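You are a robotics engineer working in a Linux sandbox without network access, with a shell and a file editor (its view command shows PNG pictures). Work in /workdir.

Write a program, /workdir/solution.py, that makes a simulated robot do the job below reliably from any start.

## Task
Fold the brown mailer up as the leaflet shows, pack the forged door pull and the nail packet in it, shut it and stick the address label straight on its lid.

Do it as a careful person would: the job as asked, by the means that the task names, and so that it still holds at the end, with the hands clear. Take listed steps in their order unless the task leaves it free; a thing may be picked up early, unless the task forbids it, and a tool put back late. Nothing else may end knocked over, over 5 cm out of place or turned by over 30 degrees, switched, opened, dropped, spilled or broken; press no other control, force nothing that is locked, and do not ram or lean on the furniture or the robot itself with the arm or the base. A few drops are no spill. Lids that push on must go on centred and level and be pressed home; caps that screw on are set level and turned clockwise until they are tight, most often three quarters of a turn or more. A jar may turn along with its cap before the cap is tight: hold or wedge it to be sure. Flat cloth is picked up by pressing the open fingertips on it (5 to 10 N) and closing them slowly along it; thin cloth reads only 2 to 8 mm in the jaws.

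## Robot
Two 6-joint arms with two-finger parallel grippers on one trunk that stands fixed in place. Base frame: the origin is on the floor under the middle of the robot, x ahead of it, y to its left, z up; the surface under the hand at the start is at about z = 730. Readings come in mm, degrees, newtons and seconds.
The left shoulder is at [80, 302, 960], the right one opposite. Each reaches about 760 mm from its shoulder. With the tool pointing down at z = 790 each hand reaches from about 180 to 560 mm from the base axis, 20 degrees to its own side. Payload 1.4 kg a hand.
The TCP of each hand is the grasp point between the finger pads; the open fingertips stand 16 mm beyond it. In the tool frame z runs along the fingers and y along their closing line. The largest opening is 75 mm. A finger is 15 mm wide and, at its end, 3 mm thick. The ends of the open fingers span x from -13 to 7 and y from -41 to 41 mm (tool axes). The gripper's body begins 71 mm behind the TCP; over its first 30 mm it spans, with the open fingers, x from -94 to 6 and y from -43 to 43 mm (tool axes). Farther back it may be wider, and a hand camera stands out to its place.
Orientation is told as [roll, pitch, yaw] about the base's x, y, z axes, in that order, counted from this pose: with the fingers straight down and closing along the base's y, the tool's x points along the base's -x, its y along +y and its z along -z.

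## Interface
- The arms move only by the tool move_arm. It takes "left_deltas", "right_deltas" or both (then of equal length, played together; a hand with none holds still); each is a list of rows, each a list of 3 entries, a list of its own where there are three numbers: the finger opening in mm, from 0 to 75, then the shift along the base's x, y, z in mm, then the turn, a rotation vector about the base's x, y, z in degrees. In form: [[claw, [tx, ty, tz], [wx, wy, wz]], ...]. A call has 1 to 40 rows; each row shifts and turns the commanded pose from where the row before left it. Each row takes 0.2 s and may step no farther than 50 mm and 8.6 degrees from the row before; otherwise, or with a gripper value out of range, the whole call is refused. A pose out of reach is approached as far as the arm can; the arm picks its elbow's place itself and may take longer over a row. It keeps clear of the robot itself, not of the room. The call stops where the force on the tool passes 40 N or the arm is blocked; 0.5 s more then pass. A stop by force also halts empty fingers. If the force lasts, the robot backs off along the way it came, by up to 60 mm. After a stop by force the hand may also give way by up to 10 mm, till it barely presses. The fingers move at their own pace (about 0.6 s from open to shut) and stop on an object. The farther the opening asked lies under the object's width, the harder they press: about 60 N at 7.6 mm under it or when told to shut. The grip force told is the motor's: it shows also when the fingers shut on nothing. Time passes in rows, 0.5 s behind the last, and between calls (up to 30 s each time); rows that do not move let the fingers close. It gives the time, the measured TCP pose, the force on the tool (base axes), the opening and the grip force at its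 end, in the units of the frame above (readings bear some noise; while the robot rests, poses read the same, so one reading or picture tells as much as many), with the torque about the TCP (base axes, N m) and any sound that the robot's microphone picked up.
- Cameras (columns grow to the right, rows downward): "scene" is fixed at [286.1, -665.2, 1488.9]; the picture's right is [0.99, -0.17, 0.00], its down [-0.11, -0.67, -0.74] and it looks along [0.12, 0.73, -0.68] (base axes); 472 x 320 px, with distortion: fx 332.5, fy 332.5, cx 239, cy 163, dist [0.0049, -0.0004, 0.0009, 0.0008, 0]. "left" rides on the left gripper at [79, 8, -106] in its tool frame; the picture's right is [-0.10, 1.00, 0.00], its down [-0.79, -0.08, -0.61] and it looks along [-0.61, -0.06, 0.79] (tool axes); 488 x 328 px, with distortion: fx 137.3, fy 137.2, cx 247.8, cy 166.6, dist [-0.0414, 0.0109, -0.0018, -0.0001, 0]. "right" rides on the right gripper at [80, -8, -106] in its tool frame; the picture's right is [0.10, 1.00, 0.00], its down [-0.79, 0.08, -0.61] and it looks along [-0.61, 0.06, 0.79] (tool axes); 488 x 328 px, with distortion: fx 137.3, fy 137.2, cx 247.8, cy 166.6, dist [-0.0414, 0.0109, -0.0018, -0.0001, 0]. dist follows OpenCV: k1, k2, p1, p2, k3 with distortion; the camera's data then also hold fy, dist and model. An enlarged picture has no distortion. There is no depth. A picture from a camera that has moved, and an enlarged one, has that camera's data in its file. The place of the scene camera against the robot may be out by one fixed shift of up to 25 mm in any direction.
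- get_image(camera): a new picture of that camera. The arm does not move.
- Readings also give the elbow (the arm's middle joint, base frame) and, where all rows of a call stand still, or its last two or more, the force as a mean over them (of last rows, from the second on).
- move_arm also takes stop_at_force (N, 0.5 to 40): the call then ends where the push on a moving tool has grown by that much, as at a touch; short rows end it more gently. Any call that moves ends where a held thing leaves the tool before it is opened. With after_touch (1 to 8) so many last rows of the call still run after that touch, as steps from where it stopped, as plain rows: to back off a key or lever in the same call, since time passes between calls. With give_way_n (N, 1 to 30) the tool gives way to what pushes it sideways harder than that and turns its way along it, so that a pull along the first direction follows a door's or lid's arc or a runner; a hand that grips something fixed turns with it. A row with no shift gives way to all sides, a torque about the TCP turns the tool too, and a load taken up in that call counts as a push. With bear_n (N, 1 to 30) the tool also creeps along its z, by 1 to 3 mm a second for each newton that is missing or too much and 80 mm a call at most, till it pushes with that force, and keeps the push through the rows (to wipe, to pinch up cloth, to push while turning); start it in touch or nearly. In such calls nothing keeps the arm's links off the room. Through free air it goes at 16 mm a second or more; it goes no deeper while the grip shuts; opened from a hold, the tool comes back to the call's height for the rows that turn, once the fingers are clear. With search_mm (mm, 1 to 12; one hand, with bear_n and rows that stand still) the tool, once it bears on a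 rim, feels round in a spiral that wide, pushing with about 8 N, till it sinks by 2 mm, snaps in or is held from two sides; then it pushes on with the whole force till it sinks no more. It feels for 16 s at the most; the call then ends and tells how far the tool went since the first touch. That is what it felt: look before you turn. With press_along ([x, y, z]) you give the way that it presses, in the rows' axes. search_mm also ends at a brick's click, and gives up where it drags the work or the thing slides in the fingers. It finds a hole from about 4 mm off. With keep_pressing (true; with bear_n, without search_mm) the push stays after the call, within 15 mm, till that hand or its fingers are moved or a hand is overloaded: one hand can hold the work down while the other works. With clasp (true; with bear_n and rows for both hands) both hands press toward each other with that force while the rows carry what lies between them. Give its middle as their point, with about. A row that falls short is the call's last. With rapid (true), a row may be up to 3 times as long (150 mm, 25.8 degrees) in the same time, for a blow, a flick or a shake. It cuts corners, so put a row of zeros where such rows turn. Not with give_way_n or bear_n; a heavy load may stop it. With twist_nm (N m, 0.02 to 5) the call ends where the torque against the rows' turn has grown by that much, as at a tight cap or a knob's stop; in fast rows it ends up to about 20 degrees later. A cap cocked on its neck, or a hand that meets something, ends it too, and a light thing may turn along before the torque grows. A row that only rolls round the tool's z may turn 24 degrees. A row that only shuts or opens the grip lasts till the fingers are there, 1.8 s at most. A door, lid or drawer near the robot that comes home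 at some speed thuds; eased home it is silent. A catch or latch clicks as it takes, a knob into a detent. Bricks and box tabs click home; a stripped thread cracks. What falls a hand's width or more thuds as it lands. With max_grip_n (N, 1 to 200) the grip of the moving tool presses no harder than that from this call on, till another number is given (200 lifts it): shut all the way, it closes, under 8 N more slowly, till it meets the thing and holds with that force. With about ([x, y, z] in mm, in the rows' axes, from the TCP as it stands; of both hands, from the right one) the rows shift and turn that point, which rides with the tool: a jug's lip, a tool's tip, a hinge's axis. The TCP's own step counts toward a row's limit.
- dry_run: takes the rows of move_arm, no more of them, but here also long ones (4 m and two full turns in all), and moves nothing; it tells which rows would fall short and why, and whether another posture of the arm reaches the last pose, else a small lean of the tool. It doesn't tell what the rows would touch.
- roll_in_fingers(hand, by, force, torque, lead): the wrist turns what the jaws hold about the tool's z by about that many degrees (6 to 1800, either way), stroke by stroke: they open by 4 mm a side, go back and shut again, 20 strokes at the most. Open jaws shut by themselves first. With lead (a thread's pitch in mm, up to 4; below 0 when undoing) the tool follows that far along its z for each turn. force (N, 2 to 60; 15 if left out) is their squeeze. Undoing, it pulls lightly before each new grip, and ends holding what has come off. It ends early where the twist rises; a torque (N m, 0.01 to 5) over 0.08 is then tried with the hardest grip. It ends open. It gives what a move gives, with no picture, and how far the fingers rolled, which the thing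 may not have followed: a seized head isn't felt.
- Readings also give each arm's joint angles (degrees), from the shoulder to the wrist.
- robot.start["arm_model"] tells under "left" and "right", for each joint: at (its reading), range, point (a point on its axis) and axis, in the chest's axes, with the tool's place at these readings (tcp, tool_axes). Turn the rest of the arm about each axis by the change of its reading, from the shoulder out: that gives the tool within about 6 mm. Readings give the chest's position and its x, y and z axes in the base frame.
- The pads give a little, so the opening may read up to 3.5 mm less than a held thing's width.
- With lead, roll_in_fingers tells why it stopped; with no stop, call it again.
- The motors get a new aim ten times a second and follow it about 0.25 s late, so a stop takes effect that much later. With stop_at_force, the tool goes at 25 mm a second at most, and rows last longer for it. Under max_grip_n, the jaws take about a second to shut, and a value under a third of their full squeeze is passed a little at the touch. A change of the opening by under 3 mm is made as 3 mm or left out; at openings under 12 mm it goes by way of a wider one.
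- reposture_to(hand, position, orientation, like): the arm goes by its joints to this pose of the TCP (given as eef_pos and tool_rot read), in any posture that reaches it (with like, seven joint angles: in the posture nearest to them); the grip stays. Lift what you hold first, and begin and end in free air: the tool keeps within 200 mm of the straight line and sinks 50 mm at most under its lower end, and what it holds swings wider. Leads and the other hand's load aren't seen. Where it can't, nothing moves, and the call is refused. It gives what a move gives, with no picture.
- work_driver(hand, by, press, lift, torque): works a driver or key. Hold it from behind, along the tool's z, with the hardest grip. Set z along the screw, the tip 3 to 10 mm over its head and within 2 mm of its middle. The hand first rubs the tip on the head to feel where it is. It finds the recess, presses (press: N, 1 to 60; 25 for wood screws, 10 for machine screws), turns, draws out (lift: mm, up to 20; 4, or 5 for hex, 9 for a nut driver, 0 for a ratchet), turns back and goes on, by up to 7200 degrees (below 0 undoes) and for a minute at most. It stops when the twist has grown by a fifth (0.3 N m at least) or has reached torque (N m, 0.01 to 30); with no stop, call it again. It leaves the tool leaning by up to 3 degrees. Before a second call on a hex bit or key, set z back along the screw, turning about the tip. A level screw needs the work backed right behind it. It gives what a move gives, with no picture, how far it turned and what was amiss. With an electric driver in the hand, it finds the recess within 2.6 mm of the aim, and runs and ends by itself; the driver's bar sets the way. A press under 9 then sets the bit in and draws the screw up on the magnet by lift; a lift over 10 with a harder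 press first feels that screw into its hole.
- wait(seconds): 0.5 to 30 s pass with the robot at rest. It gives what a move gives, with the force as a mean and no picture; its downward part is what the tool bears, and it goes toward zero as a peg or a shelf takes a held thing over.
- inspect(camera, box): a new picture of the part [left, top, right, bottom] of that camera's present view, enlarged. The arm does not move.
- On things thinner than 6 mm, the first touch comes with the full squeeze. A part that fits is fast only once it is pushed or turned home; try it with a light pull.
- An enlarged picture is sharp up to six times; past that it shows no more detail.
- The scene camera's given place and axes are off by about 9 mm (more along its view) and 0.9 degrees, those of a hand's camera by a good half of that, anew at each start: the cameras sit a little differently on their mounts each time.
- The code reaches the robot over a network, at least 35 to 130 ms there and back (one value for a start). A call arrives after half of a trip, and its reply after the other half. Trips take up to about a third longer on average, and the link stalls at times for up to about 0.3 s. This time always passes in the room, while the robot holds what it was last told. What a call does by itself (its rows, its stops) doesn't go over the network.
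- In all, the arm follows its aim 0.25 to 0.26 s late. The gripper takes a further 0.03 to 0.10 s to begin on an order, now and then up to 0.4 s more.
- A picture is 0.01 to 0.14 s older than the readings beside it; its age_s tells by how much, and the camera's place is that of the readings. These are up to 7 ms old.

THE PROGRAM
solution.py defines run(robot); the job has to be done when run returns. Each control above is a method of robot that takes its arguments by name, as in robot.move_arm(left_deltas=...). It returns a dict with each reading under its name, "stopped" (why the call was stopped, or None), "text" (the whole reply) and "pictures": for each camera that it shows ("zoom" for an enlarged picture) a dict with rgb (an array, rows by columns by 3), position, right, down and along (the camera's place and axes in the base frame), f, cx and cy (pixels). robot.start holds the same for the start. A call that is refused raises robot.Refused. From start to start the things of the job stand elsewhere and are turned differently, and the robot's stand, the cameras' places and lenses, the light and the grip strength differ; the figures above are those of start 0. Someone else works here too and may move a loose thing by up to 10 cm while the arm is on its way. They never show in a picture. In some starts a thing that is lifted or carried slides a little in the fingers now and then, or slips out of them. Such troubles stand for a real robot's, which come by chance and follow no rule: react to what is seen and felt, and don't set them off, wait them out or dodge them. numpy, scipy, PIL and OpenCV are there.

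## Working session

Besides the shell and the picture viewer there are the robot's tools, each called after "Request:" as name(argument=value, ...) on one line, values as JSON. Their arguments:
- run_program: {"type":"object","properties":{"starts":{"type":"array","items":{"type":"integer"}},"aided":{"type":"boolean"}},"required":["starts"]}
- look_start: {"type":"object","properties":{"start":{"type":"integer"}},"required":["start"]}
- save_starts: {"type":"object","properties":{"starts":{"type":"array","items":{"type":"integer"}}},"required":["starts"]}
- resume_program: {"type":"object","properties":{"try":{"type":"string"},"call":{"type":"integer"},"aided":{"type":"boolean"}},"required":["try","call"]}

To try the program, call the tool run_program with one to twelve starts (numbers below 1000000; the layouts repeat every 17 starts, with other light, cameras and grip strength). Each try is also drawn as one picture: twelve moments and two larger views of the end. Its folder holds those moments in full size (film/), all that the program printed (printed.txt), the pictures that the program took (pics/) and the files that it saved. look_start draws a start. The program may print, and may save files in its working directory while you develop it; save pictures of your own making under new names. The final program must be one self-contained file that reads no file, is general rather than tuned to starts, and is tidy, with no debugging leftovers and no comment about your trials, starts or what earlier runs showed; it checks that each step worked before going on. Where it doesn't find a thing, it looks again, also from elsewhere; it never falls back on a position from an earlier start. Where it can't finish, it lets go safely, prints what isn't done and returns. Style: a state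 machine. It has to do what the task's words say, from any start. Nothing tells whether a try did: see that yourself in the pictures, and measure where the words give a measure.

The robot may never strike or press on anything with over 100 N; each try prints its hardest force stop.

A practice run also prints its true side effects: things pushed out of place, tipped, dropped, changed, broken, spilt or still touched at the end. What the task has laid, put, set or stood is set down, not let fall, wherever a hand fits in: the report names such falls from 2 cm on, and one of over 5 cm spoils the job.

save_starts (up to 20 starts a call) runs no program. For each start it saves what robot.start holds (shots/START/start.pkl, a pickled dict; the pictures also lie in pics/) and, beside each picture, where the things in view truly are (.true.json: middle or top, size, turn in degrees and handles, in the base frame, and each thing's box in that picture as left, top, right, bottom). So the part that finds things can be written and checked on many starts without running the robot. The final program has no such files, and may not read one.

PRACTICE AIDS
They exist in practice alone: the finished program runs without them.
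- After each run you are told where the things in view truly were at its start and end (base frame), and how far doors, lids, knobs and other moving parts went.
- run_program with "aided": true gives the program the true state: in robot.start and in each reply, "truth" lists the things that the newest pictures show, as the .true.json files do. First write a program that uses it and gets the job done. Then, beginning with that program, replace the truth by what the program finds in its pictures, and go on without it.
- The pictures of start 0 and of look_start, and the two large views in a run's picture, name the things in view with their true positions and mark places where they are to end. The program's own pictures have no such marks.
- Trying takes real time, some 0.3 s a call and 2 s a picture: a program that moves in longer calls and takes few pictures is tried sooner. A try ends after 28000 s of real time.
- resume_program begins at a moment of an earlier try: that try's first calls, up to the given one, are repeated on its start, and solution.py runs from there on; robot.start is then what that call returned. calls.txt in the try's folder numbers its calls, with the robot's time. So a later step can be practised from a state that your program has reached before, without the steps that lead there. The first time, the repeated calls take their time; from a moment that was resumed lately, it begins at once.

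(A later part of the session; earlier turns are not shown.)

Request:
run_program(starts=[3,5,7,10,12,14], aided=true)

```text
start 3: the program ran to its end; ended at 1466 s after 775 calls; force stops 0; side effects: none; picture: runs/081_start3/film.png
truly, at the start (base frame, mm): brown mailer middle [288.0, 43.0, 731.0], turned -64.0 degrees; forged door pull middle [370.0, 337.0, 744.0], turned -66.0 degrees; brown mailer inside top [291.0, 45.0, 733.0], turned -64.0 degrees; nail packet middle [246.0, 305.0, 739.0], turned -113.0 degrees; address label middle [319.0, -396.0, 805.0], turned -69.0 degrees; brown mailer right front ear middle [265.0, -88.0, 731.0], turned to -0.0 degrees (shut 90.0, open 0.0); brown mailer right outer wall middle [338.0, -59.0, 731.0], turned to -0.0 degrees (shut 90.0, open 0.0); brown mailer right wall top middle [350.0, -85.0, 731.0], turned to 0.0 degrees (shut 90.0, open 0.0); brown mailer front wall middle [216.0, 9.0, 731.0], turned to 0.0 degrees (shut 90.0, open 0.0); brown mailer right inner wall middle [362.0, -111.0, 731.0], turned to 0.0 degrees (shut 90.0, open 0.0); brown mailer right back ear middle [405.0, -20.0, 731.0], turned to 0.0 degrees (shut 90.0, open 0.0); brown mailer back wall middle [359.0, 78.0, 731.0], turned to -0.0 degrees (shut 90.0, open 0.0); brown mailer left front ear middle [170.0, 107.0, 731.0], turned to -0.0 degrees (shut 90.0, open 0.0); brown mailer left outer wall middle [238.0, 146.0, 731.0], turned to -0.0 degrees (shut 90.0, open 0.0); brown mailer left back ear middle [311.0, 175.0, 731.0], turned to 0.0 degrees (shut 90.0, open 0.0); brown mailer left lid wing middle [389.0, 198.0, 731.0], turned to 0.0 degrees (shut 90.0, open 0.0)
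truly, at the end (base frame, mm): brown mailer middle [424.0, -43.0, 731.0], turned -63.0 degrees; address label middle [427.0, -40.0, 782.0], turned -65.0 degrees; brown mailer lid middle [424.0, -42.0, 780.0], turned to 91.5 degrees (shut 90.0, open 0.0); brown mailer left wall top middle [385.0, 33.0, 783.0], turned to 81.0 degrees (shut 90.0, open 0.0); brown mailer front wall middle [375.0, -67.0, 757.0], turned to 89.4 degrees (shut 90.0, open 0.0); brown mailer tuck flap middle [378.0, -66.0, 756.0], turned to 87.9 degrees (shut 90.0, open 0.0); brown mailer left lid wing middle [390.0, 25.0, 762.0], turned to 93.6 degrees (shut 90.0, open 0.0); brown mailer right wall top middle [462.0, -119.0, 783.0], turned to 81.3 degrees (shut 90.0, open 0.0); brown mailer left outer wall middle [384.0, 36.0, 757.0], turned to 89.5 degrees (shut 90.0, open 0.0); brown mailer back wall middle [471.0, -18.0, 757.0], turned to 91.0 degrees (shut 90.0, open 0.0); brown mailer right outer wall middle [464.0, -122.0, 757.0], turned to 89.5 degrees (shut 90.0, open 0.0); label feeder middle [376.0, -374.0, 767.0], turned -69.0 degrees; mailer leaflet middle [675.0, -5.0, 863.0], turned -80.0 degrees
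truly, parts that move: brown mailer right front ear turns from 90 (shut) to 0 (open) degrees: -0 at the start, -68.5 to 147.9 on the way, 89.5 at the end; brown mailer right outer wall turns from 90 (shut) to 0 (open) degrees: -0 at the start, -0.1 to 90.5 on the way, 89.5 at the end; brown mailer right wall top turns from 90 (shut) to 0 (open) degrees: 0 at the start, 0 to 99.4 on the way, 81.3 at the end; brown mailer front wall turns from 90 (shut) to 0 (open) degrees: 0 at the start, -0.1 to 157.8 on the way, 89.4 at the end; brown mailer right inner wall turns from 90 (shut) to 0 (open) degrees: 0 at the start, 0 to 111.7 on the way, 97.8 at the end; brown mailer right back ear turns from 90 (shut) to 0 (open) degrees: 0 at the start, -31 to 138.8 on the way, 89.5 at the end; brown mailer back wall turns from 90 (shut) to 0 (open) degrees: -0 at the start, -0.3 to 148.9 on the way, 91 at the end; brown mailer left front ear turns from 90 (shut) to 0 (open) degrees: -0 at the start, -68.5 to 149.9 on the way, 89.5 at the end
done @775 cpu 236 wall 1910

start 5: the program ran to its end; ended at 1446 s after 796 calls; force stops 0; side effects: none; picture: runs/081_start5/film.png
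truly, at the start (base frame, mm): brown mailer middle [426.0, 94.0, 731.0], turned -66.0 degrees; forged door pull middle [587.0, 400.0, 744.0], turned -101.0 degrees; brown mailer inside top [430.0, 96.0, 733.0], turned -66.0 degrees; nail packet middle [478.0, 374.0, 739.0], turned 28.0 degrees; address label middle [506.0, -196.0, 805.0], turned -92.0 degrees; brown mailer front wall middle [354.0, 63.0, 731.0], turned to 0.0 degrees (shut 90.0, open 0.0); brown mailer right front ear middle [398.0, -36.0, 731.0], turned to -0.0 degrees (shut 90.0, open 0.0); brown mailer left front ear middle [311.0, 163.0, 731.0], turned to -0.0 degrees (shut 90.0, open 0.0); brown mailer right outer wall middle [472.0, -10.0, 731.0], turned to -0.0 degrees (shut 90.0, open 0.0); brown mailer right wall top middle [483.0, -37.0, 731.0], turned to 0.0 degrees (shut 90.0, open 0.0); brown mailer right inner wall middle [495.0, -63.0, 731.0], turned to 0.0 degrees (shut 90.0, open 0.0); brown mailer left outer wall middle [381.0, 199.0, 731.0], turned to -0.0 degrees (shut 90.0, open 0.0); brown mailer left wall top middle [369.0, 225.0, 731.0], turned to 0.0 degrees (shut 90.0, open 0.0); brown mailer back wall middle [499.0, 126.0, 731.0], turned to -0.0 degrees (shut 90.0, open 0.0); brown mailer right back ear middle [541.0, 26.0, 731.0], turned to 0.0 degrees (shut 90.0, open 0.0); brown mailer left inner wall middle [358.0, 251.0, 731.0], turned to 0.0 degrees (shut 90.0, open 0.0)
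truly, at the end (base frame, mm): brown mailer middle [387.0, 39.0, 731.0], turned -93.0 degrees; brown mailer inside top [391.0, 39.0, 733.0], turned -93.0 degrees; address label middle [385.0, 40.0, 782.0], turned -90.0 degrees; brown mailer lid middle [387.0, 39.0, 780.0], turned to 91.5 degrees (shut 90.0, open 0.0); brown mailer front wall middle [332.0, 41.0, 757.0], turned to 89.4 degrees (shut 90.0, open 0.0); brown mailer tuck flap middle [335.0, 41.0, 756.0], turned to 88.0 degrees (shut 90.0, open 0.0); brown mailer left wall top middle [390.0, 124.0, 783.0], turned to 80.7 degrees (shut 90.0, open 0.0); brown mailer right wall top middle [383.0, -46.0, 783.0], turned to 80.8 degrees (shut 90.0, open 0.0); brown mailer left lid wing middle [390.0, 114.0, 762.0], turned to 96.0 degrees (shut 90.0, open 0.0); brown mailer right lid wing middle [384.0, -36.0, 762.0], turned to 96.8 degrees (shut 90.0, open 0.0); brown mailer left inner wall middle [390.0, 120.0, 759.0], turned to 98.4 degrees (shut 90.0, open 0.0); brown mailer right inner wall middle [383.0, -42.0, 759.0], turned to 98.3 degrees (shut 90.0, open 0.0); brown mailer back wall middle [440.0, 37.0, 757.0], turned to 91.0 degrees (shut 90.0, open 0.0); brown mailer left outer wall middle [391.0, 127.0, 757.0], turned to 89.5 degrees (shut 90.0, open 0.0); brown mailer right outer wall middle [383.0, -49.0, 757.0], turned to 89.5 degrees (shut 90.0, open 0.0); label feeder middle [566.0, -198.0, 767.0], turned -92.0 degrees
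truly, parts that move: brown mailer front wall turns from 90 (shut) to 0 (open) degrees: 0 at the start, -0.1 to 158.4 on the way, 89.4 at the end; brown mailer right front ear turns from 90 (shut) to 0 (open) degrees: -0 at the start, -70.7 to 146.1 on the way, 89.5 at the end; brown mailer left front ear turns from 90 (shut) to 0 (open) degrees: -0 at the start, -70.7 to 151.7 on the way, 89.5 at the end; brown mailer right outer wall turns from 90 (shut) to 0 (open) degrees: -0 at the start, -0 to 90.5 on the way, 89.5 at the end; brown mailer right wall top turns from 90 (shut) to 0 (open) degrees: 0 at the start, 0 to 99.5 on the way, 80.8 at the end; brown mailer right inner wall turns from 90 (shut) to 0 (open) degrees: 0 at the start, 0 to 111.8 on the way, 98.3 at the end; brown mailer left outer wall turns from 90 (shut) to 0 (open) degrees: -0 at the start, -0.1 to 90.5 on the way, 89.5 at the end; brown mailer left wall top turns from 90 (shut) to 0 (open) degrees: 0 at the start, 0 to 98 on the way, 80.7 at the end
shut: stopped in row 2 (right hand): the held thing left the tool; the commanded pose is now the measured one
done @796 cpu 170 wall 1821

start 7: the program ran to its end; ended at 1419 s after 738 calls; force stops 0; side effects: none; picture: runs/081_start7/film.png
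truly, at the start (base frame, mm): brown mailer middle [405.0, 13.0, 731.0], turned 25.0 degrees; forged door pull middle [584.0, 340.0, 744.0], turned -150.0 degrees; brown mailer inside top [403.0, 17.0, 733.0], turned 25.0 degrees; nail packet middle [480.0, 441.0, 739.0], turned 16.0 degrees; address label middle [334.0, -326.0, 805.0], turned -96.0 degrees; brown mailer tuck flap middle [307.0, 223.0, 731.0], turned to -0.0 degrees (shut 90.0, open 0.0); label feeder middle [394.0, -332.0, 767.0], turned -96.0 degrees; brown mailer lid middle [338.0, 156.0, 731.0], turned to -0.0 degrees (shut 90.0, open 0.0); brown mailer right lid wing middle [424.0, 197.0, 731.0], turned to 0.0 degrees (shut 90.0, open 0.0); brown mailer left lid wing middle [251.0, 117.0, 731.0], turned to 0.0 degrees (shut 90.0, open 0.0); brown mailer back wall middle [371.0, 85.0, 731.0], turned to -0.0 degrees (shut 90.0, open 0.0); brown mailer right back ear middle [470.0, 130.0, 731.0], turned to 0.0 degrees (shut 90.0, open 0.0); brown mailer left back ear middle [273.0, 38.0, 731.0], turned to 0.0 degrees (shut 90.0, open 0.0); brown mailer right outer wall middle [508.0, 61.0, 731.0], turned to -0.0 degrees (shut 90.0, open 0.0); brown mailer right wall top middle [534.0, 73.0, 731.0], turned to 0.0 degrees (shut 90.0, open 0.0); brown mailer left outer wall middle [301.0, -35.0, 731.0], turned to -0.0 degrees (shut 90.0, open 0.0)
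truly, at the end (base frame, mm): brown mailer middle [405.0, 40.0, 731.0], turned -90.0 degrees; brown mailer inside top [409.0, 40.0, 733.0], turned -90.0 degrees; address label middle [411.0, 40.0, 782.0], turned -88.0 degrees; brown mailer lid middle [406.0, 40.0, 780.0], turned to 91.5 degrees (shut 90.0, open 0.0); brown mailer front wall middle [351.0, 40.0, 757.0], turned to 89.4 degrees (shut 90.0, open 0.0); brown mailer right wall top middle [405.0, -45.0, 783.0], turned to 81.1 degrees (shut 90.0, open 0.0); brown mailer left wall top middle [406.0, 125.0, 783.0], turned to 80.9 degrees (shut 90.0, open 0.0); brown mailer right lid wing middle [406.0, -35.0, 762.0], turned to 95.0 degrees (shut 90.0, open 0.0); brown mailer left lid wing middle [406.0, 116.0, 762.0], turned to 93.7 degrees (shut 90.0, open 0.0); brown mailer right inner wall middle [405.0, -41.0, 759.0], turned to 98.0 degrees (shut 90.0, open 0.0); brown mailer back wall middle [459.0, 40.0, 757.0], turned to 91.0 degrees (shut 90.0, open 0.0); brown mailer left inner wall middle [406.0, 122.0, 759.0], turned to 98.1 degrees (shut 90.0, open 0.0); brown mailer right outer wall middle [405.0, -48.0, 757.0], turned to 89.5 degrees (shut 90.0, open 0.0); brown mailer left outer wall middle [406.0, 129.0, 757.0], turned to 89.5 degrees (shut 90.0, open 0.0); label feeder middle [394.0, -332.0, 767.0], turned -96.0 degrees; mailer leaflet middle [765.0, -12.0, 863.0], turned -90.0 degrees
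truly, parts that move: brown mailer tuck flap turns from 90 (shut) to 0 (open) degrees: -0 at the start, -4.5 to 110.7 on the way, 88 at the end; brown mailer lid turns from 90 (shut) to 0 (open) degrees: -0 at the start, -23.4 to 91.5 on the way, 91.5 at the end; brown mailer right lid wing turns from 90 (shut) to 0 (open) degrees: 0 at the start, -0.2 to 164.9 on the way, 95 at the end; brown mailer left lid wing turns from 90 (shut) to 0 (open) degrees: 0 at the start, 0 to 164.4 on the way, 93.7 at the end; brown mailer back wall turns from 90 (shut) to 0 (open) degrees: -0 at the start, -0.3 to 155 on the way, 91 at the end; brown mailer right back ear turns from 90 (shut) to 0 (open) degrees: 0 at the start, -54.3 to 140.3 on the way, 89.5 at the end; brown mailer left back ear turns from 90 (shut) to 0 (open) degrees: 0 at the start, -54.3 to 140.7 on the way, 89.5 at the end; brown mailer right outer wall turns from 90 (shut) to 0 (open) degrees: -0 at the start, -0 to 90.5 on the way, 89.5 at the end
done @738 cpu 229 wall 1797

start 10: the program ran to its end; ended at 846 s after 507 calls; force stops 0; side effects: none; picture: runs/081_start10/film.png
truly, at the start (base frame, mm): brown mailer middle [349.0, -67.0, 731.0], turned -31.0 degrees; forged door pull middle [459.0, 312.0, 744.0], turned 134.0 degrees; brown mailer inside top [351.0, -63.0, 733.0], turned -31.0 degrees; nail packet middle [305.0, 314.0, 739.0], turned -96.0 degrees; address label middle [534.0, -330.0, 805.0], turned -53.0 degrees; brown mailer left lid wing middle [347.0, 119.0, 731.0], turned to 0.0 degrees (shut 90.0, open 0.0); brown mailer left back ear middle [295.0, 56.0, 731.0], turned to 0.0 degrees (shut 90.0, open 0.0); brown mailer lid middle [429.0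, 69.0, 731.0], turned to -0.0 degrees (shut 90.0, open 0.0); brown mailer back wall middle [389.0, 2.0, 731.0], turned to -0.0 degrees (shut 90.0, open 0.0); brown mailer left outer wall middle [250.0, -9.0, 731.0], turned to -0.0 degrees (shut 90.0, open 0.0); brown mailer left front ear middle [216.0, -79.0, 731.0], turned to -0.0 degrees (shut 90.0, open 0.0); brown mailer left wall top middle [226.0, 6.0, 731.0], turned to 0.0 degrees (shut 90.0, open 0.0); brown mailer left inner wall middle [201.0, 20.0, 731.0], turned to 0.0 degrees (shut 90.0, open 0.0); brown mailer front wall middle [308.0, -135.0, 731.0], turned to 0.0 degrees (shut 90.0, open 0.0); brown mailer tuck flap middle [467.0, 133.0, 731.0], turned to -0.0 degrees (shut 90.0, open 0.0); brown mailer right lid wing middle [511.0, 22.0, 731.0], turned to 0.0 degrees (shut 90.0, open 0.0)
truly, at the end (base frame, mm): brown mailer middle [428.0, -8.0, 731.0], turned -94.0 degrees; forged door pull middle [369.0, 568.0, 744.0], turned -179.0 degrees; brown mailer inside top [432.0, -8.0, 733.0], turned -94.0 degrees; nail packet middle [305.0, 314.0, 739.0], turned -96.0 degrees; address label middle [534.0, -330.0, 805.0], turned -53.0 degrees; brown mailer left lid wing middle [518.0, 82.0, 832.0], turned to 0.1 degrees (shut 90.0, open 0.0); brown mailer tuck flap middle [531.0, -15.0, 902.0], turned to 6.2 degrees (shut 90.0, open 0.0); brown mailer left front ear middle [402.0, 86.0, 756.0], turned to 70.9 degrees (shut 90.0, open 0.0); brown mailer right lid wing middle [506.0, -109.0, 832.0], turned to 0.1 degrees (shut 90.0, open 0.0); brown mailer lid middle [512.0, -13.0, 831.0], turned to -0.5 degrees (shut 90.0, open 0.0); brown mailer left back ear middle [486.0, 95.0, 757.0], turned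 to 25.0 degrees (shut 90.0, open 0.0); brown mailer left inner wall middle [439.0, 163.0, 732.0], turned to -0.0 degrees (shut 90.0, open 0.0); brown mailer left wall top middle [437.0, 135.0, 732.0], turned to 0.1 degrees (shut 90.0, open 0.0); brown mailer left outer wall middle [436.0, 106.0, 732.0], turned to 0.4 degrees (shut 90.0, open 0.0); brown mailer right front ear middle [353.0, -106.0, 756.0], turned to -39.2 degrees (shut 90.0, open 0.0); brown mailer front wall middle [374.0, -5.0, 757.0], turned to 90.0 degrees (shut 90.0, open 0.0)
truly, parts that move: brown mailer left lid wing turns from 90 (shut) to 0 (open) degrees: 0 at the start, 0 to 0.1 on the way, 0.1 at the end; brown mailer left back ear turns from 90 (shut) to 0 (open) degrees: 0 at the start, -33.4 to 81.4 on the way, 25 at the end; brown mailer lid turns from 90 (shut) to 0 (open) degrees: -0 at the start, -21.1 to 19.6 on the way, -0.5 at the end; brown mailer back wall turns from 90 (shut) to 0 (open) degrees: -0 at the start, -0.2 to 149.4 on the way, 73.7 at the end; brown mailer left outer wall turns from 90 (shut) to 0 (open) degrees: -0 at the start, -0 to 2.3 on the way, 0.4 at the end; brown mailer left front ear turns from 90 (shut) to 0 (open) degrees: -0 at the start, -70.1 to 147.3 on the way, 70.9 at the end; brown mailer left wall top turns from 90 (shut) to 0 (open) degrees: 0 at the start, 0 to 0.1 on the way, 0.1 at the end; brown mailer left inner wall turns from 90 (shut) to 0 (open) degrees: 0 at the start, 0 to 0 on the way, -0 at the end
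ears: an ear does not stay in
ears: an ear does not stay in
ears: an ear does not stay in
ears: an ear does not stay in
ears: an ear does not stay in
TROUBLE #507 ears: an ear does not stay in [('step', 712), ('ears', 481)]
ears @507 cpu 109 wall 1011

start 12: the program ran to its end; ended at 1043 s after 521 calls; force stops 1, the hardest at 40 N; side effects: none; picture: runs/081_start12/film.png
truly, at the start (base frame, mm): brown mailer middle [306.0, -54.0, 731.0], turned 27.0 degrees; forged door pull middle [383.0, 319.0, 744.0], turned 81.0 degrees; brown mailer inside top [304.0, -50.0, 733.0], turned 27.0 degrees; nail packet middle [246.0, 270.0, 739.0], turned -62.0 degrees; address label middle [302.0, -328.0, 805.0], turned -72.0 degrees; brown mailer front wall middle [342.0, -125.0, 731.0], turned to 0.0 degrees (shut 90.0, open 0.0); brown mailer right lid wing middle [320.0, 131.0, 731.0], turned to 0.0 degrees (shut 90.0, open 0.0); label feeder middle [359.0, -309.0, 767.0], turned -72.0 degrees; brown mailer right front ear middle [438.0, -75.0, 731.0], turned to -0.0 degrees (shut 90.0, open 0.0); brown mailer left front ear middle [244.0, -172.0, 731.0], turned to -0.0 degrees (shut 90.0, open 0.0); brown mailer right back ear middle [368.0, 65.0, 731.0], turned to 0.0 degrees (shut 90.0, open 0.0); brown mailer tuck flap middle [202.0, 153.0, 731.0], turned to -0.0 degrees (shut 90.0, open 0.0); brown mailer right outer wall middle [408.0, -3.0, 731.0], turned to -0.0 degrees (shut 90.0, open 0.0); brown mailer lid middle [236.0, 87.0, 731.0], turned to -0.0 degrees (shut 90.0, open 0.0); brown mailer left outer wall middle [204.0, -105.0, 731.0], turned to -0.0 degrees (shut 90.0, open 0.0); brown mailer right wall top middle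 [434.0, 10.0, 731.0], turned to 0.0 degrees (shut 90.0, open 0.0)
truly, at the end (base frame, mm): brown mailer middle [380.0, 45.0, 731.0], turned -89.0 degrees; forged door pull middle [356.0, 446.0, 744.0], turned 1.0 degrees; brown mailer inside top [384.0, 45.0, 733.0], turned -89.0 degrees; nail packet middle [355.0, 566.0, 739.0], turned 1.0 degrees; address label middle [302.0, -328.0, 805.0], turned -72.0 degrees; label feeder middle [359.0, -309.0, 767.0], turned -72.0 degrees; brown mailer left lid wing middle [434.0, 142.0, 836.0], turned to 0.1 degrees (shut 90.0, open 0.0); brown mailer left wall top middle [378.0, 130.0, 782.0], turned to 91.9 degrees (shut 90.0, open 0.0); brown mailer left outer wall middle [378.0, 134.0, 757.0], turned to 89.4 degrees (shut 90.0, open 0.0); masking tape middle [780.0, 510.0, 742.0], turned -90.0 degrees; brown mailer left inner wall middle [379.0, 127.0, 757.0], turned to 87.3 degrees (shut 90.0, open 0.0)
truly, parts that move: brown mailer front wall turns from 90 (shut) to 0 (open) degrees: 0 at the start, 0 to 158.5 on the way, 91 at the end; brown mailer right lid wing turns from 90 (shut) to 0 (open) degrees: 0 at the start, -0.1 to 0.8 on the way, 0.2 at the end; brown mailer right front ear turns from 90 (shut) to 0 (open) degrees: -0 at the start, -71.1 to 144.2 on the way, 89.5 at the end; brown mailer left front ear turns from 90 (shut) to 0 (open) degrees: -0 at the start, -71.1 to 149.3 on the way, 89.5 at the end; brown mailer right back ear turns from 90 (shut) to 0 (open) degrees: 0 at the start, -30 to 139.6 on the way, 89.5 at the end; brown mailer tuck flap turns from 90 (shut) to 0 (open) degrees: -0 at the start, -1.2 to 32.6 on the way, 5 at the end; brown mailer right outer wall turns from 90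 (shut) to 0 (open) degrees: -0 at the start, -0 to 90.5 on the way, 89.5 at the end; brown mailer lid turns from 90 (shut) to 0 (open) degrees: -0 at the start, -21.2 to 45.4 on the way, -1.4 at the end
pack: stopped in row 28 (left hand): the arm was blocked (forearm on something outside); the commanded pose is now the measured one
pack: stopped in row 3 (left hand): the arm was blocked (forearm on something outside); the commanded pose is now the measured one
pack: stopped in row 3 (left hand): the arm was blocked (forearm on something outside); the commanded pose is now the measured one
pack: stopped in row 3 (left hand): the arm was blocked (forearm on something outside); the commanded pose is now the measured one
pack: stopped in row 3 (left hand): the arm was blocked (forearm on something outside); the commanded pose is now the measured one
TROUBLE #521 pack: stopped in row 3 (left hand): the arm was blocked (forearm on something outside); the commanded pose is now the measured one [('step', 712), ('pack', 535), ('transfer', 259), ('spot', 222), ('views_of', 189), ('face', 76)]
pack @521 cpu 133 wall 1253

start 14: the program ran to its end; ended at 239 s after 139 calls; force stops 0; side effects: none; picture: runs/081_start14/film.png
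truly, at the start (base frame, mm): brown mailer middle [369.0, 156.0, 731.0], turned 27.0 degrees; forged door pull middle [553.0, 464.0, 744.0], turned -70.0 degrees; brown mailer inside top [367.0, 160.0, 733.0], turned 27.0 degrees; nail packet middle [312.0, 448.0, 739.0], turned -19.0 degrees; address label middle [395.0, -119.0, 805.0], turned -87.0 degrees; brown mailer left front ear middle [307.0, 37.0, 731.0], turned to -0.0 degrees (shut 90.0, open 0.0); brown mailer left wall top middle [241.0, 91.0, 731.0], turned to -0.0 degrees (shut 90.0, open 0.0); brown mailer left inner wall middle [216.0, 79.0, 731.0], turned to -0.0 degrees (shut 90.0, open 0.0); brown mailer left outer wall middle [267.0, 105.0, 731.0], turned to -0.0 degrees (shut 90.0, open 0.0); brown mailer front wall middle [405.0, 86.0, 731.0], turned to 0.0 degrees (shut 90.0, open 0.0); brown mailer left back ear middle [237.0, 177.0, 731.0], turned to 0.0 degrees (shut 90.0, open 0.0); label feeder middle [456.0, -115.0, 767.0], turned -87.0 degrees; brown mailer lid middle [297.0, 297.0, 731.0], turned to -0.0 degrees (shut 90.0, open 0.0); brown mailer tuck flap middle [264.0, 363.0, 731.0], turned to -0.0 degrees (shut 90.0, open 0.0); brown mailer right lid wing middle [382.0, 341.0, 731.0], turned to 0.0 degrees (shut 90.0, open 0.0); brown mailer left lid wing middle [212.0, 254.0, 731.0], turned to 0.0 degrees (shut 90.0, open 0.0)
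truly, at the end (base frame, mm): brown mailer middle [323.0, 114.0, 732.0], turned -7.0 degrees; forged door pull middle [553.0, 464.0, 744.0], turned -70.0 degrees; brown mailer inside top [324.0, 118.0, 733.0], turned -7.0 degrees; nail packet middle [312.0, 448.0, 739.0], turned -19.0 degrees; address label middle [397.0, -119.0, 805.0], turned -90.0 degrees; brown mailer front wall middle [314.0, 35.0, 732.0], turned to -0.0 degrees (shut 90.0, open 0.0); brown mailer left front ear middle [206.0, 50.0, 732.0], turned to 0.2 degrees (shut 90.0, open 0.0); brown mailer left outer wall middle [210.0, 128.0, 732.0], turned to 0.0 degrees (shut 90.0, open 0.0); label feeder middle [456.0, -115.0, 767.0], turned -87.0 degrees; brown mailer left wall top middle [182.0, 131.0, 732.0], turned to -0.0 degrees (shut 90.0, open 0.0); brown mailer right outer wall middle [437.0, 99.0, 732.0], turned to 0.1 degrees (shut 90.0, open 0.0); brown mailer tuck flap middle [352.0, 337.0, 770.0], turned to 0.3 degrees (shut 90.0, open 0.0); brown mailer left inner wall middle [154.0, 135.0, 732.0], turned to -0.0 degrees (shut 90.0, open 0.0); brown mailer lid middle [343.0, 267.0, 747.0], turned to 17.7 degrees (shut 90.0, open 0.0); brown mailer left lid wing middle [248.0, 280.0, 748.0], turned to 0.5 degrees (shut 90.0, open 0.0); brown mailer right wall top middle [465.0, 96.0, 732.0], turned to -0.0 degrees (shut 90.0, open 0.0)
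truly, parts that move: brown mailer left front ear turns from 90 (shut) to 0 (open) degrees: -0 at the start, -0 to 0.2 on the way, 0.2 at the end; brown mailer left wall top turns from 90 (shut) to 0 (open) degrees: -0 at the start, -0 to -0 on the way, -0 at the end; brown mailer left inner wall turns from 90 (shut) to 0 (open) degrees: -0 at the start, -0 to -0 on the way, -0 at the end; brown mailer left outer wall turns from 90 (shut) to 0 (open) degrees: -0 at the start, -0 to 0.1 on the way, 0 at the end; brown mailer front wall turns from 90 (shut) to 0 (open) degrees: 0 at the start, 0 to 0 on the way, -0 at the end; brown mailer left back ear turns from 90 (shut) to 0 (open) degrees: 0 at the start, 0 to 0.3 on the way, 0.3 at the end; brown mailer lid turns from 90 (shut) to 0 (open) degrees: -0 at the start, -0 to 46 on the way, 17.7 at the end; brown mailer tuck flap turns from 90 (shut) to 0 (open) degrees: -0 at the start, -0 to 0.3 on the way, 0.3 at the end
front_wall: right hand out of reach, approached as far as the arm can: row 21 (row 21: the arm would meet the robot's body; short by 4.0 mm and 5.0 degrees)
front_wall: right hand out of reach, approached as far as the arm can: row 6 (row 6: the arm would meet the robot's body; short by 5.0 mm and 1.0 degrees)
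front_wall: right hand out of reach, approached as far as the arm can: row 7 (row 7: the arm would meet the robot's body; short by 3.0 mm and 1.0 degrees)
front_wall: right hand out of reach, approached as far as the arm can: row 6 (row 6: the arm would meet the robot's body; short by 7.0 mm and 2.0 degrees)
front_wall: right hand out of reach, approached as far as the arm can: row 8 (row 8: the arm would meet the robot's body; short by 14.0 mm and 6.0 degrees)
TROUBLE #139 front_wall: right hand out of reach, approached as far as the arm can: row 8 (row 8: the arm would meet the robot's body; short by 14.0 mm and 6.0 degrees) [('step', 712), ('front_wall', 369), ('approach', 168)]
front_wall @139 cpu 37 wall 306
```

```bash
cd /workdir && wc -l src/*.py && cat b && ls runs | tail -12
```

```text
   142 src/a_math.py
   123 src/b_arm.py
   191 src/c_rig.py
    91 src/d_mailer.py
    69 src/e_view.py
   153 src/f_fit.py
   190 src/g_eyes.py
   107 src/h_things.py
   173 src/i_poses.py
   149 src/j_plan.py
    66 src/k_track.py
   305 src/x_hands.py
   417 src/y_job.py
  2176 total
#!/bin/bash
# ./b [RUN CALL] ; env STOP=state, TRUTH=0/1 (act on the true mailer shape), JOB=files of the job (default src/[x-z]*.py)
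cd /workdir; cat src/[a-w]*.py > solution.py; J0=$(wc -l < solution.py); cat ${JOB:-src/[xy]*.py} >> solution.py; J1=$(wc -l < solution.py); cat dev/h.py >> solution.py
if [ -n "$1" ]; then echo "RESUME=('$1',$2)" >> solution.py; else echo "RESUME=None" >> solution.py; fi
echo "GOTO='$GOTO'; STOP='$STOP'; TRUTH=${TRUTH:-0}; JOB0=$J0; JOB1=$((J1+1))" >> solution.py; python3 -m pyflakes solution.py 2>/dev/null | head; python3 -c "import ast;ast.parse(open('solution.py').read())"
077_start0
077_start5
077_start8
078_start0
079_start0
080_start5
081_start10
081_start12
081_start14
081_start3
081_start5
081_start7
```

```bash
cd /workdir && for s in 3 5 7 10 12 14; do echo "--- $s: looks $(grep -c ERR runs/081_start$s/trace.txt) bad $(grep -c BAD runs/081_start$s/trace.txt)"; grep BAD runs/081_start$s/trace.txt | sed 's/ {.*}//' | cut -c1-190 | head -12; done
```

```text
--- 3: looks 60 bad 2
#81 watch (301,9,-6)  ERR [24.  -6.3  7.5] 0.17 BAD
#725 watch (416,-44,-64) fr89 ba91 li91 tu88 fe+90 be+90 w+92 o+90 t+81 i+98 fe-90 be-90 w-94 o-90 t-81 i-98 ERR [0.6 1.4 0.3] 0.78 front:7 tuck:22 wing-:-20 BAD
--- 5: looks 63 bad 1
#710 watch (381,42,-89) fr90 ba92 li35 tu60 fe+90 be+90 w+97 o+90 t+81 i+98 fe-90 be-90 w-96 o-90 t-81 i-98 ERR [ 1.2 -0.8  0.2] 0.52 lid:24 tuck:36 BAD
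--- 7: looks 58 bad 5
#446 watch (413,104,-86) fr91 ba89 tu7 fe+90 be+90 o+90 t+81 i+33 fe-90 be-90 o-90 t-81 i-98 ERR [ 0.1 -1.2  0.3] 0.77 BAD
#463 watch (382,46,-90) fr91 ba90 tu7 fe+90 be+90 o+90 t+81 i+98 fe-90 be-90 o-90 t-81 i-98 ERR [-0.4 -0.9  1. ] 0.76 BAD
#532 wing (388,46,-92) fr90 ba90 li-3 tu8 fe+90 be+90 o+90 t+81 i+98 fe-90 be-90 w-68 o-90 t-81 i-98 ERR [-1.1  1.   0.2] 0.58 wing-:94 BAD
#640 watch (405,45,-87) fr91 ba90 tu56 fe+90 be+90 w+95 o+90 t+81 i+98 fe-90 be-90 w-94 o-90 t-81 i-98 ERR [-9.2 -0.9 -2.9] 0.40 front:10 BAD
#654 watch (403,41,-89) fr91 ba90 tu56 fe+90 be+90 w+95 o+90 t+81 i+98 fe-90 be-90 w-94 o-90 t-81 i-98 ERR [-18.3  -0.1  -0.7] 0.29 front:10 BAD
--- 10: looks 41 bad 0
--- 12: looks 45 bad 4
#168 crease (360,58,-1) fr131 li13 ERR [-3.3 -0.2  0.6] 0.69 front:31 BAD
#425 hold_box (416,121,-88) fr91 ba89 tu5 fe+85 be+83 fe-90 be-89 o-89 t-92 i-87 ERR [-3.1 -1.4  0.5] 0.58 front:25 BAD
#464 watch (418,126,-87) fr90 ba89 tu5 fe+90 be+90 o+90 t+92 i+34 fe-90 be-90 o-89 t-92 i-87 ERR [-2.7 -2.3  0.5] 0.69 BAD
#479 watch (379,43,-90) fr91 ba89 tu5 fe+90 be+90 o+90 t+92 i+87 fe-90 be-90 o-89 t-92 i-87 ERR [-1.6 -2.3  0.1] 0.72 BAD
--- 14: looks 10 bad 0
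```

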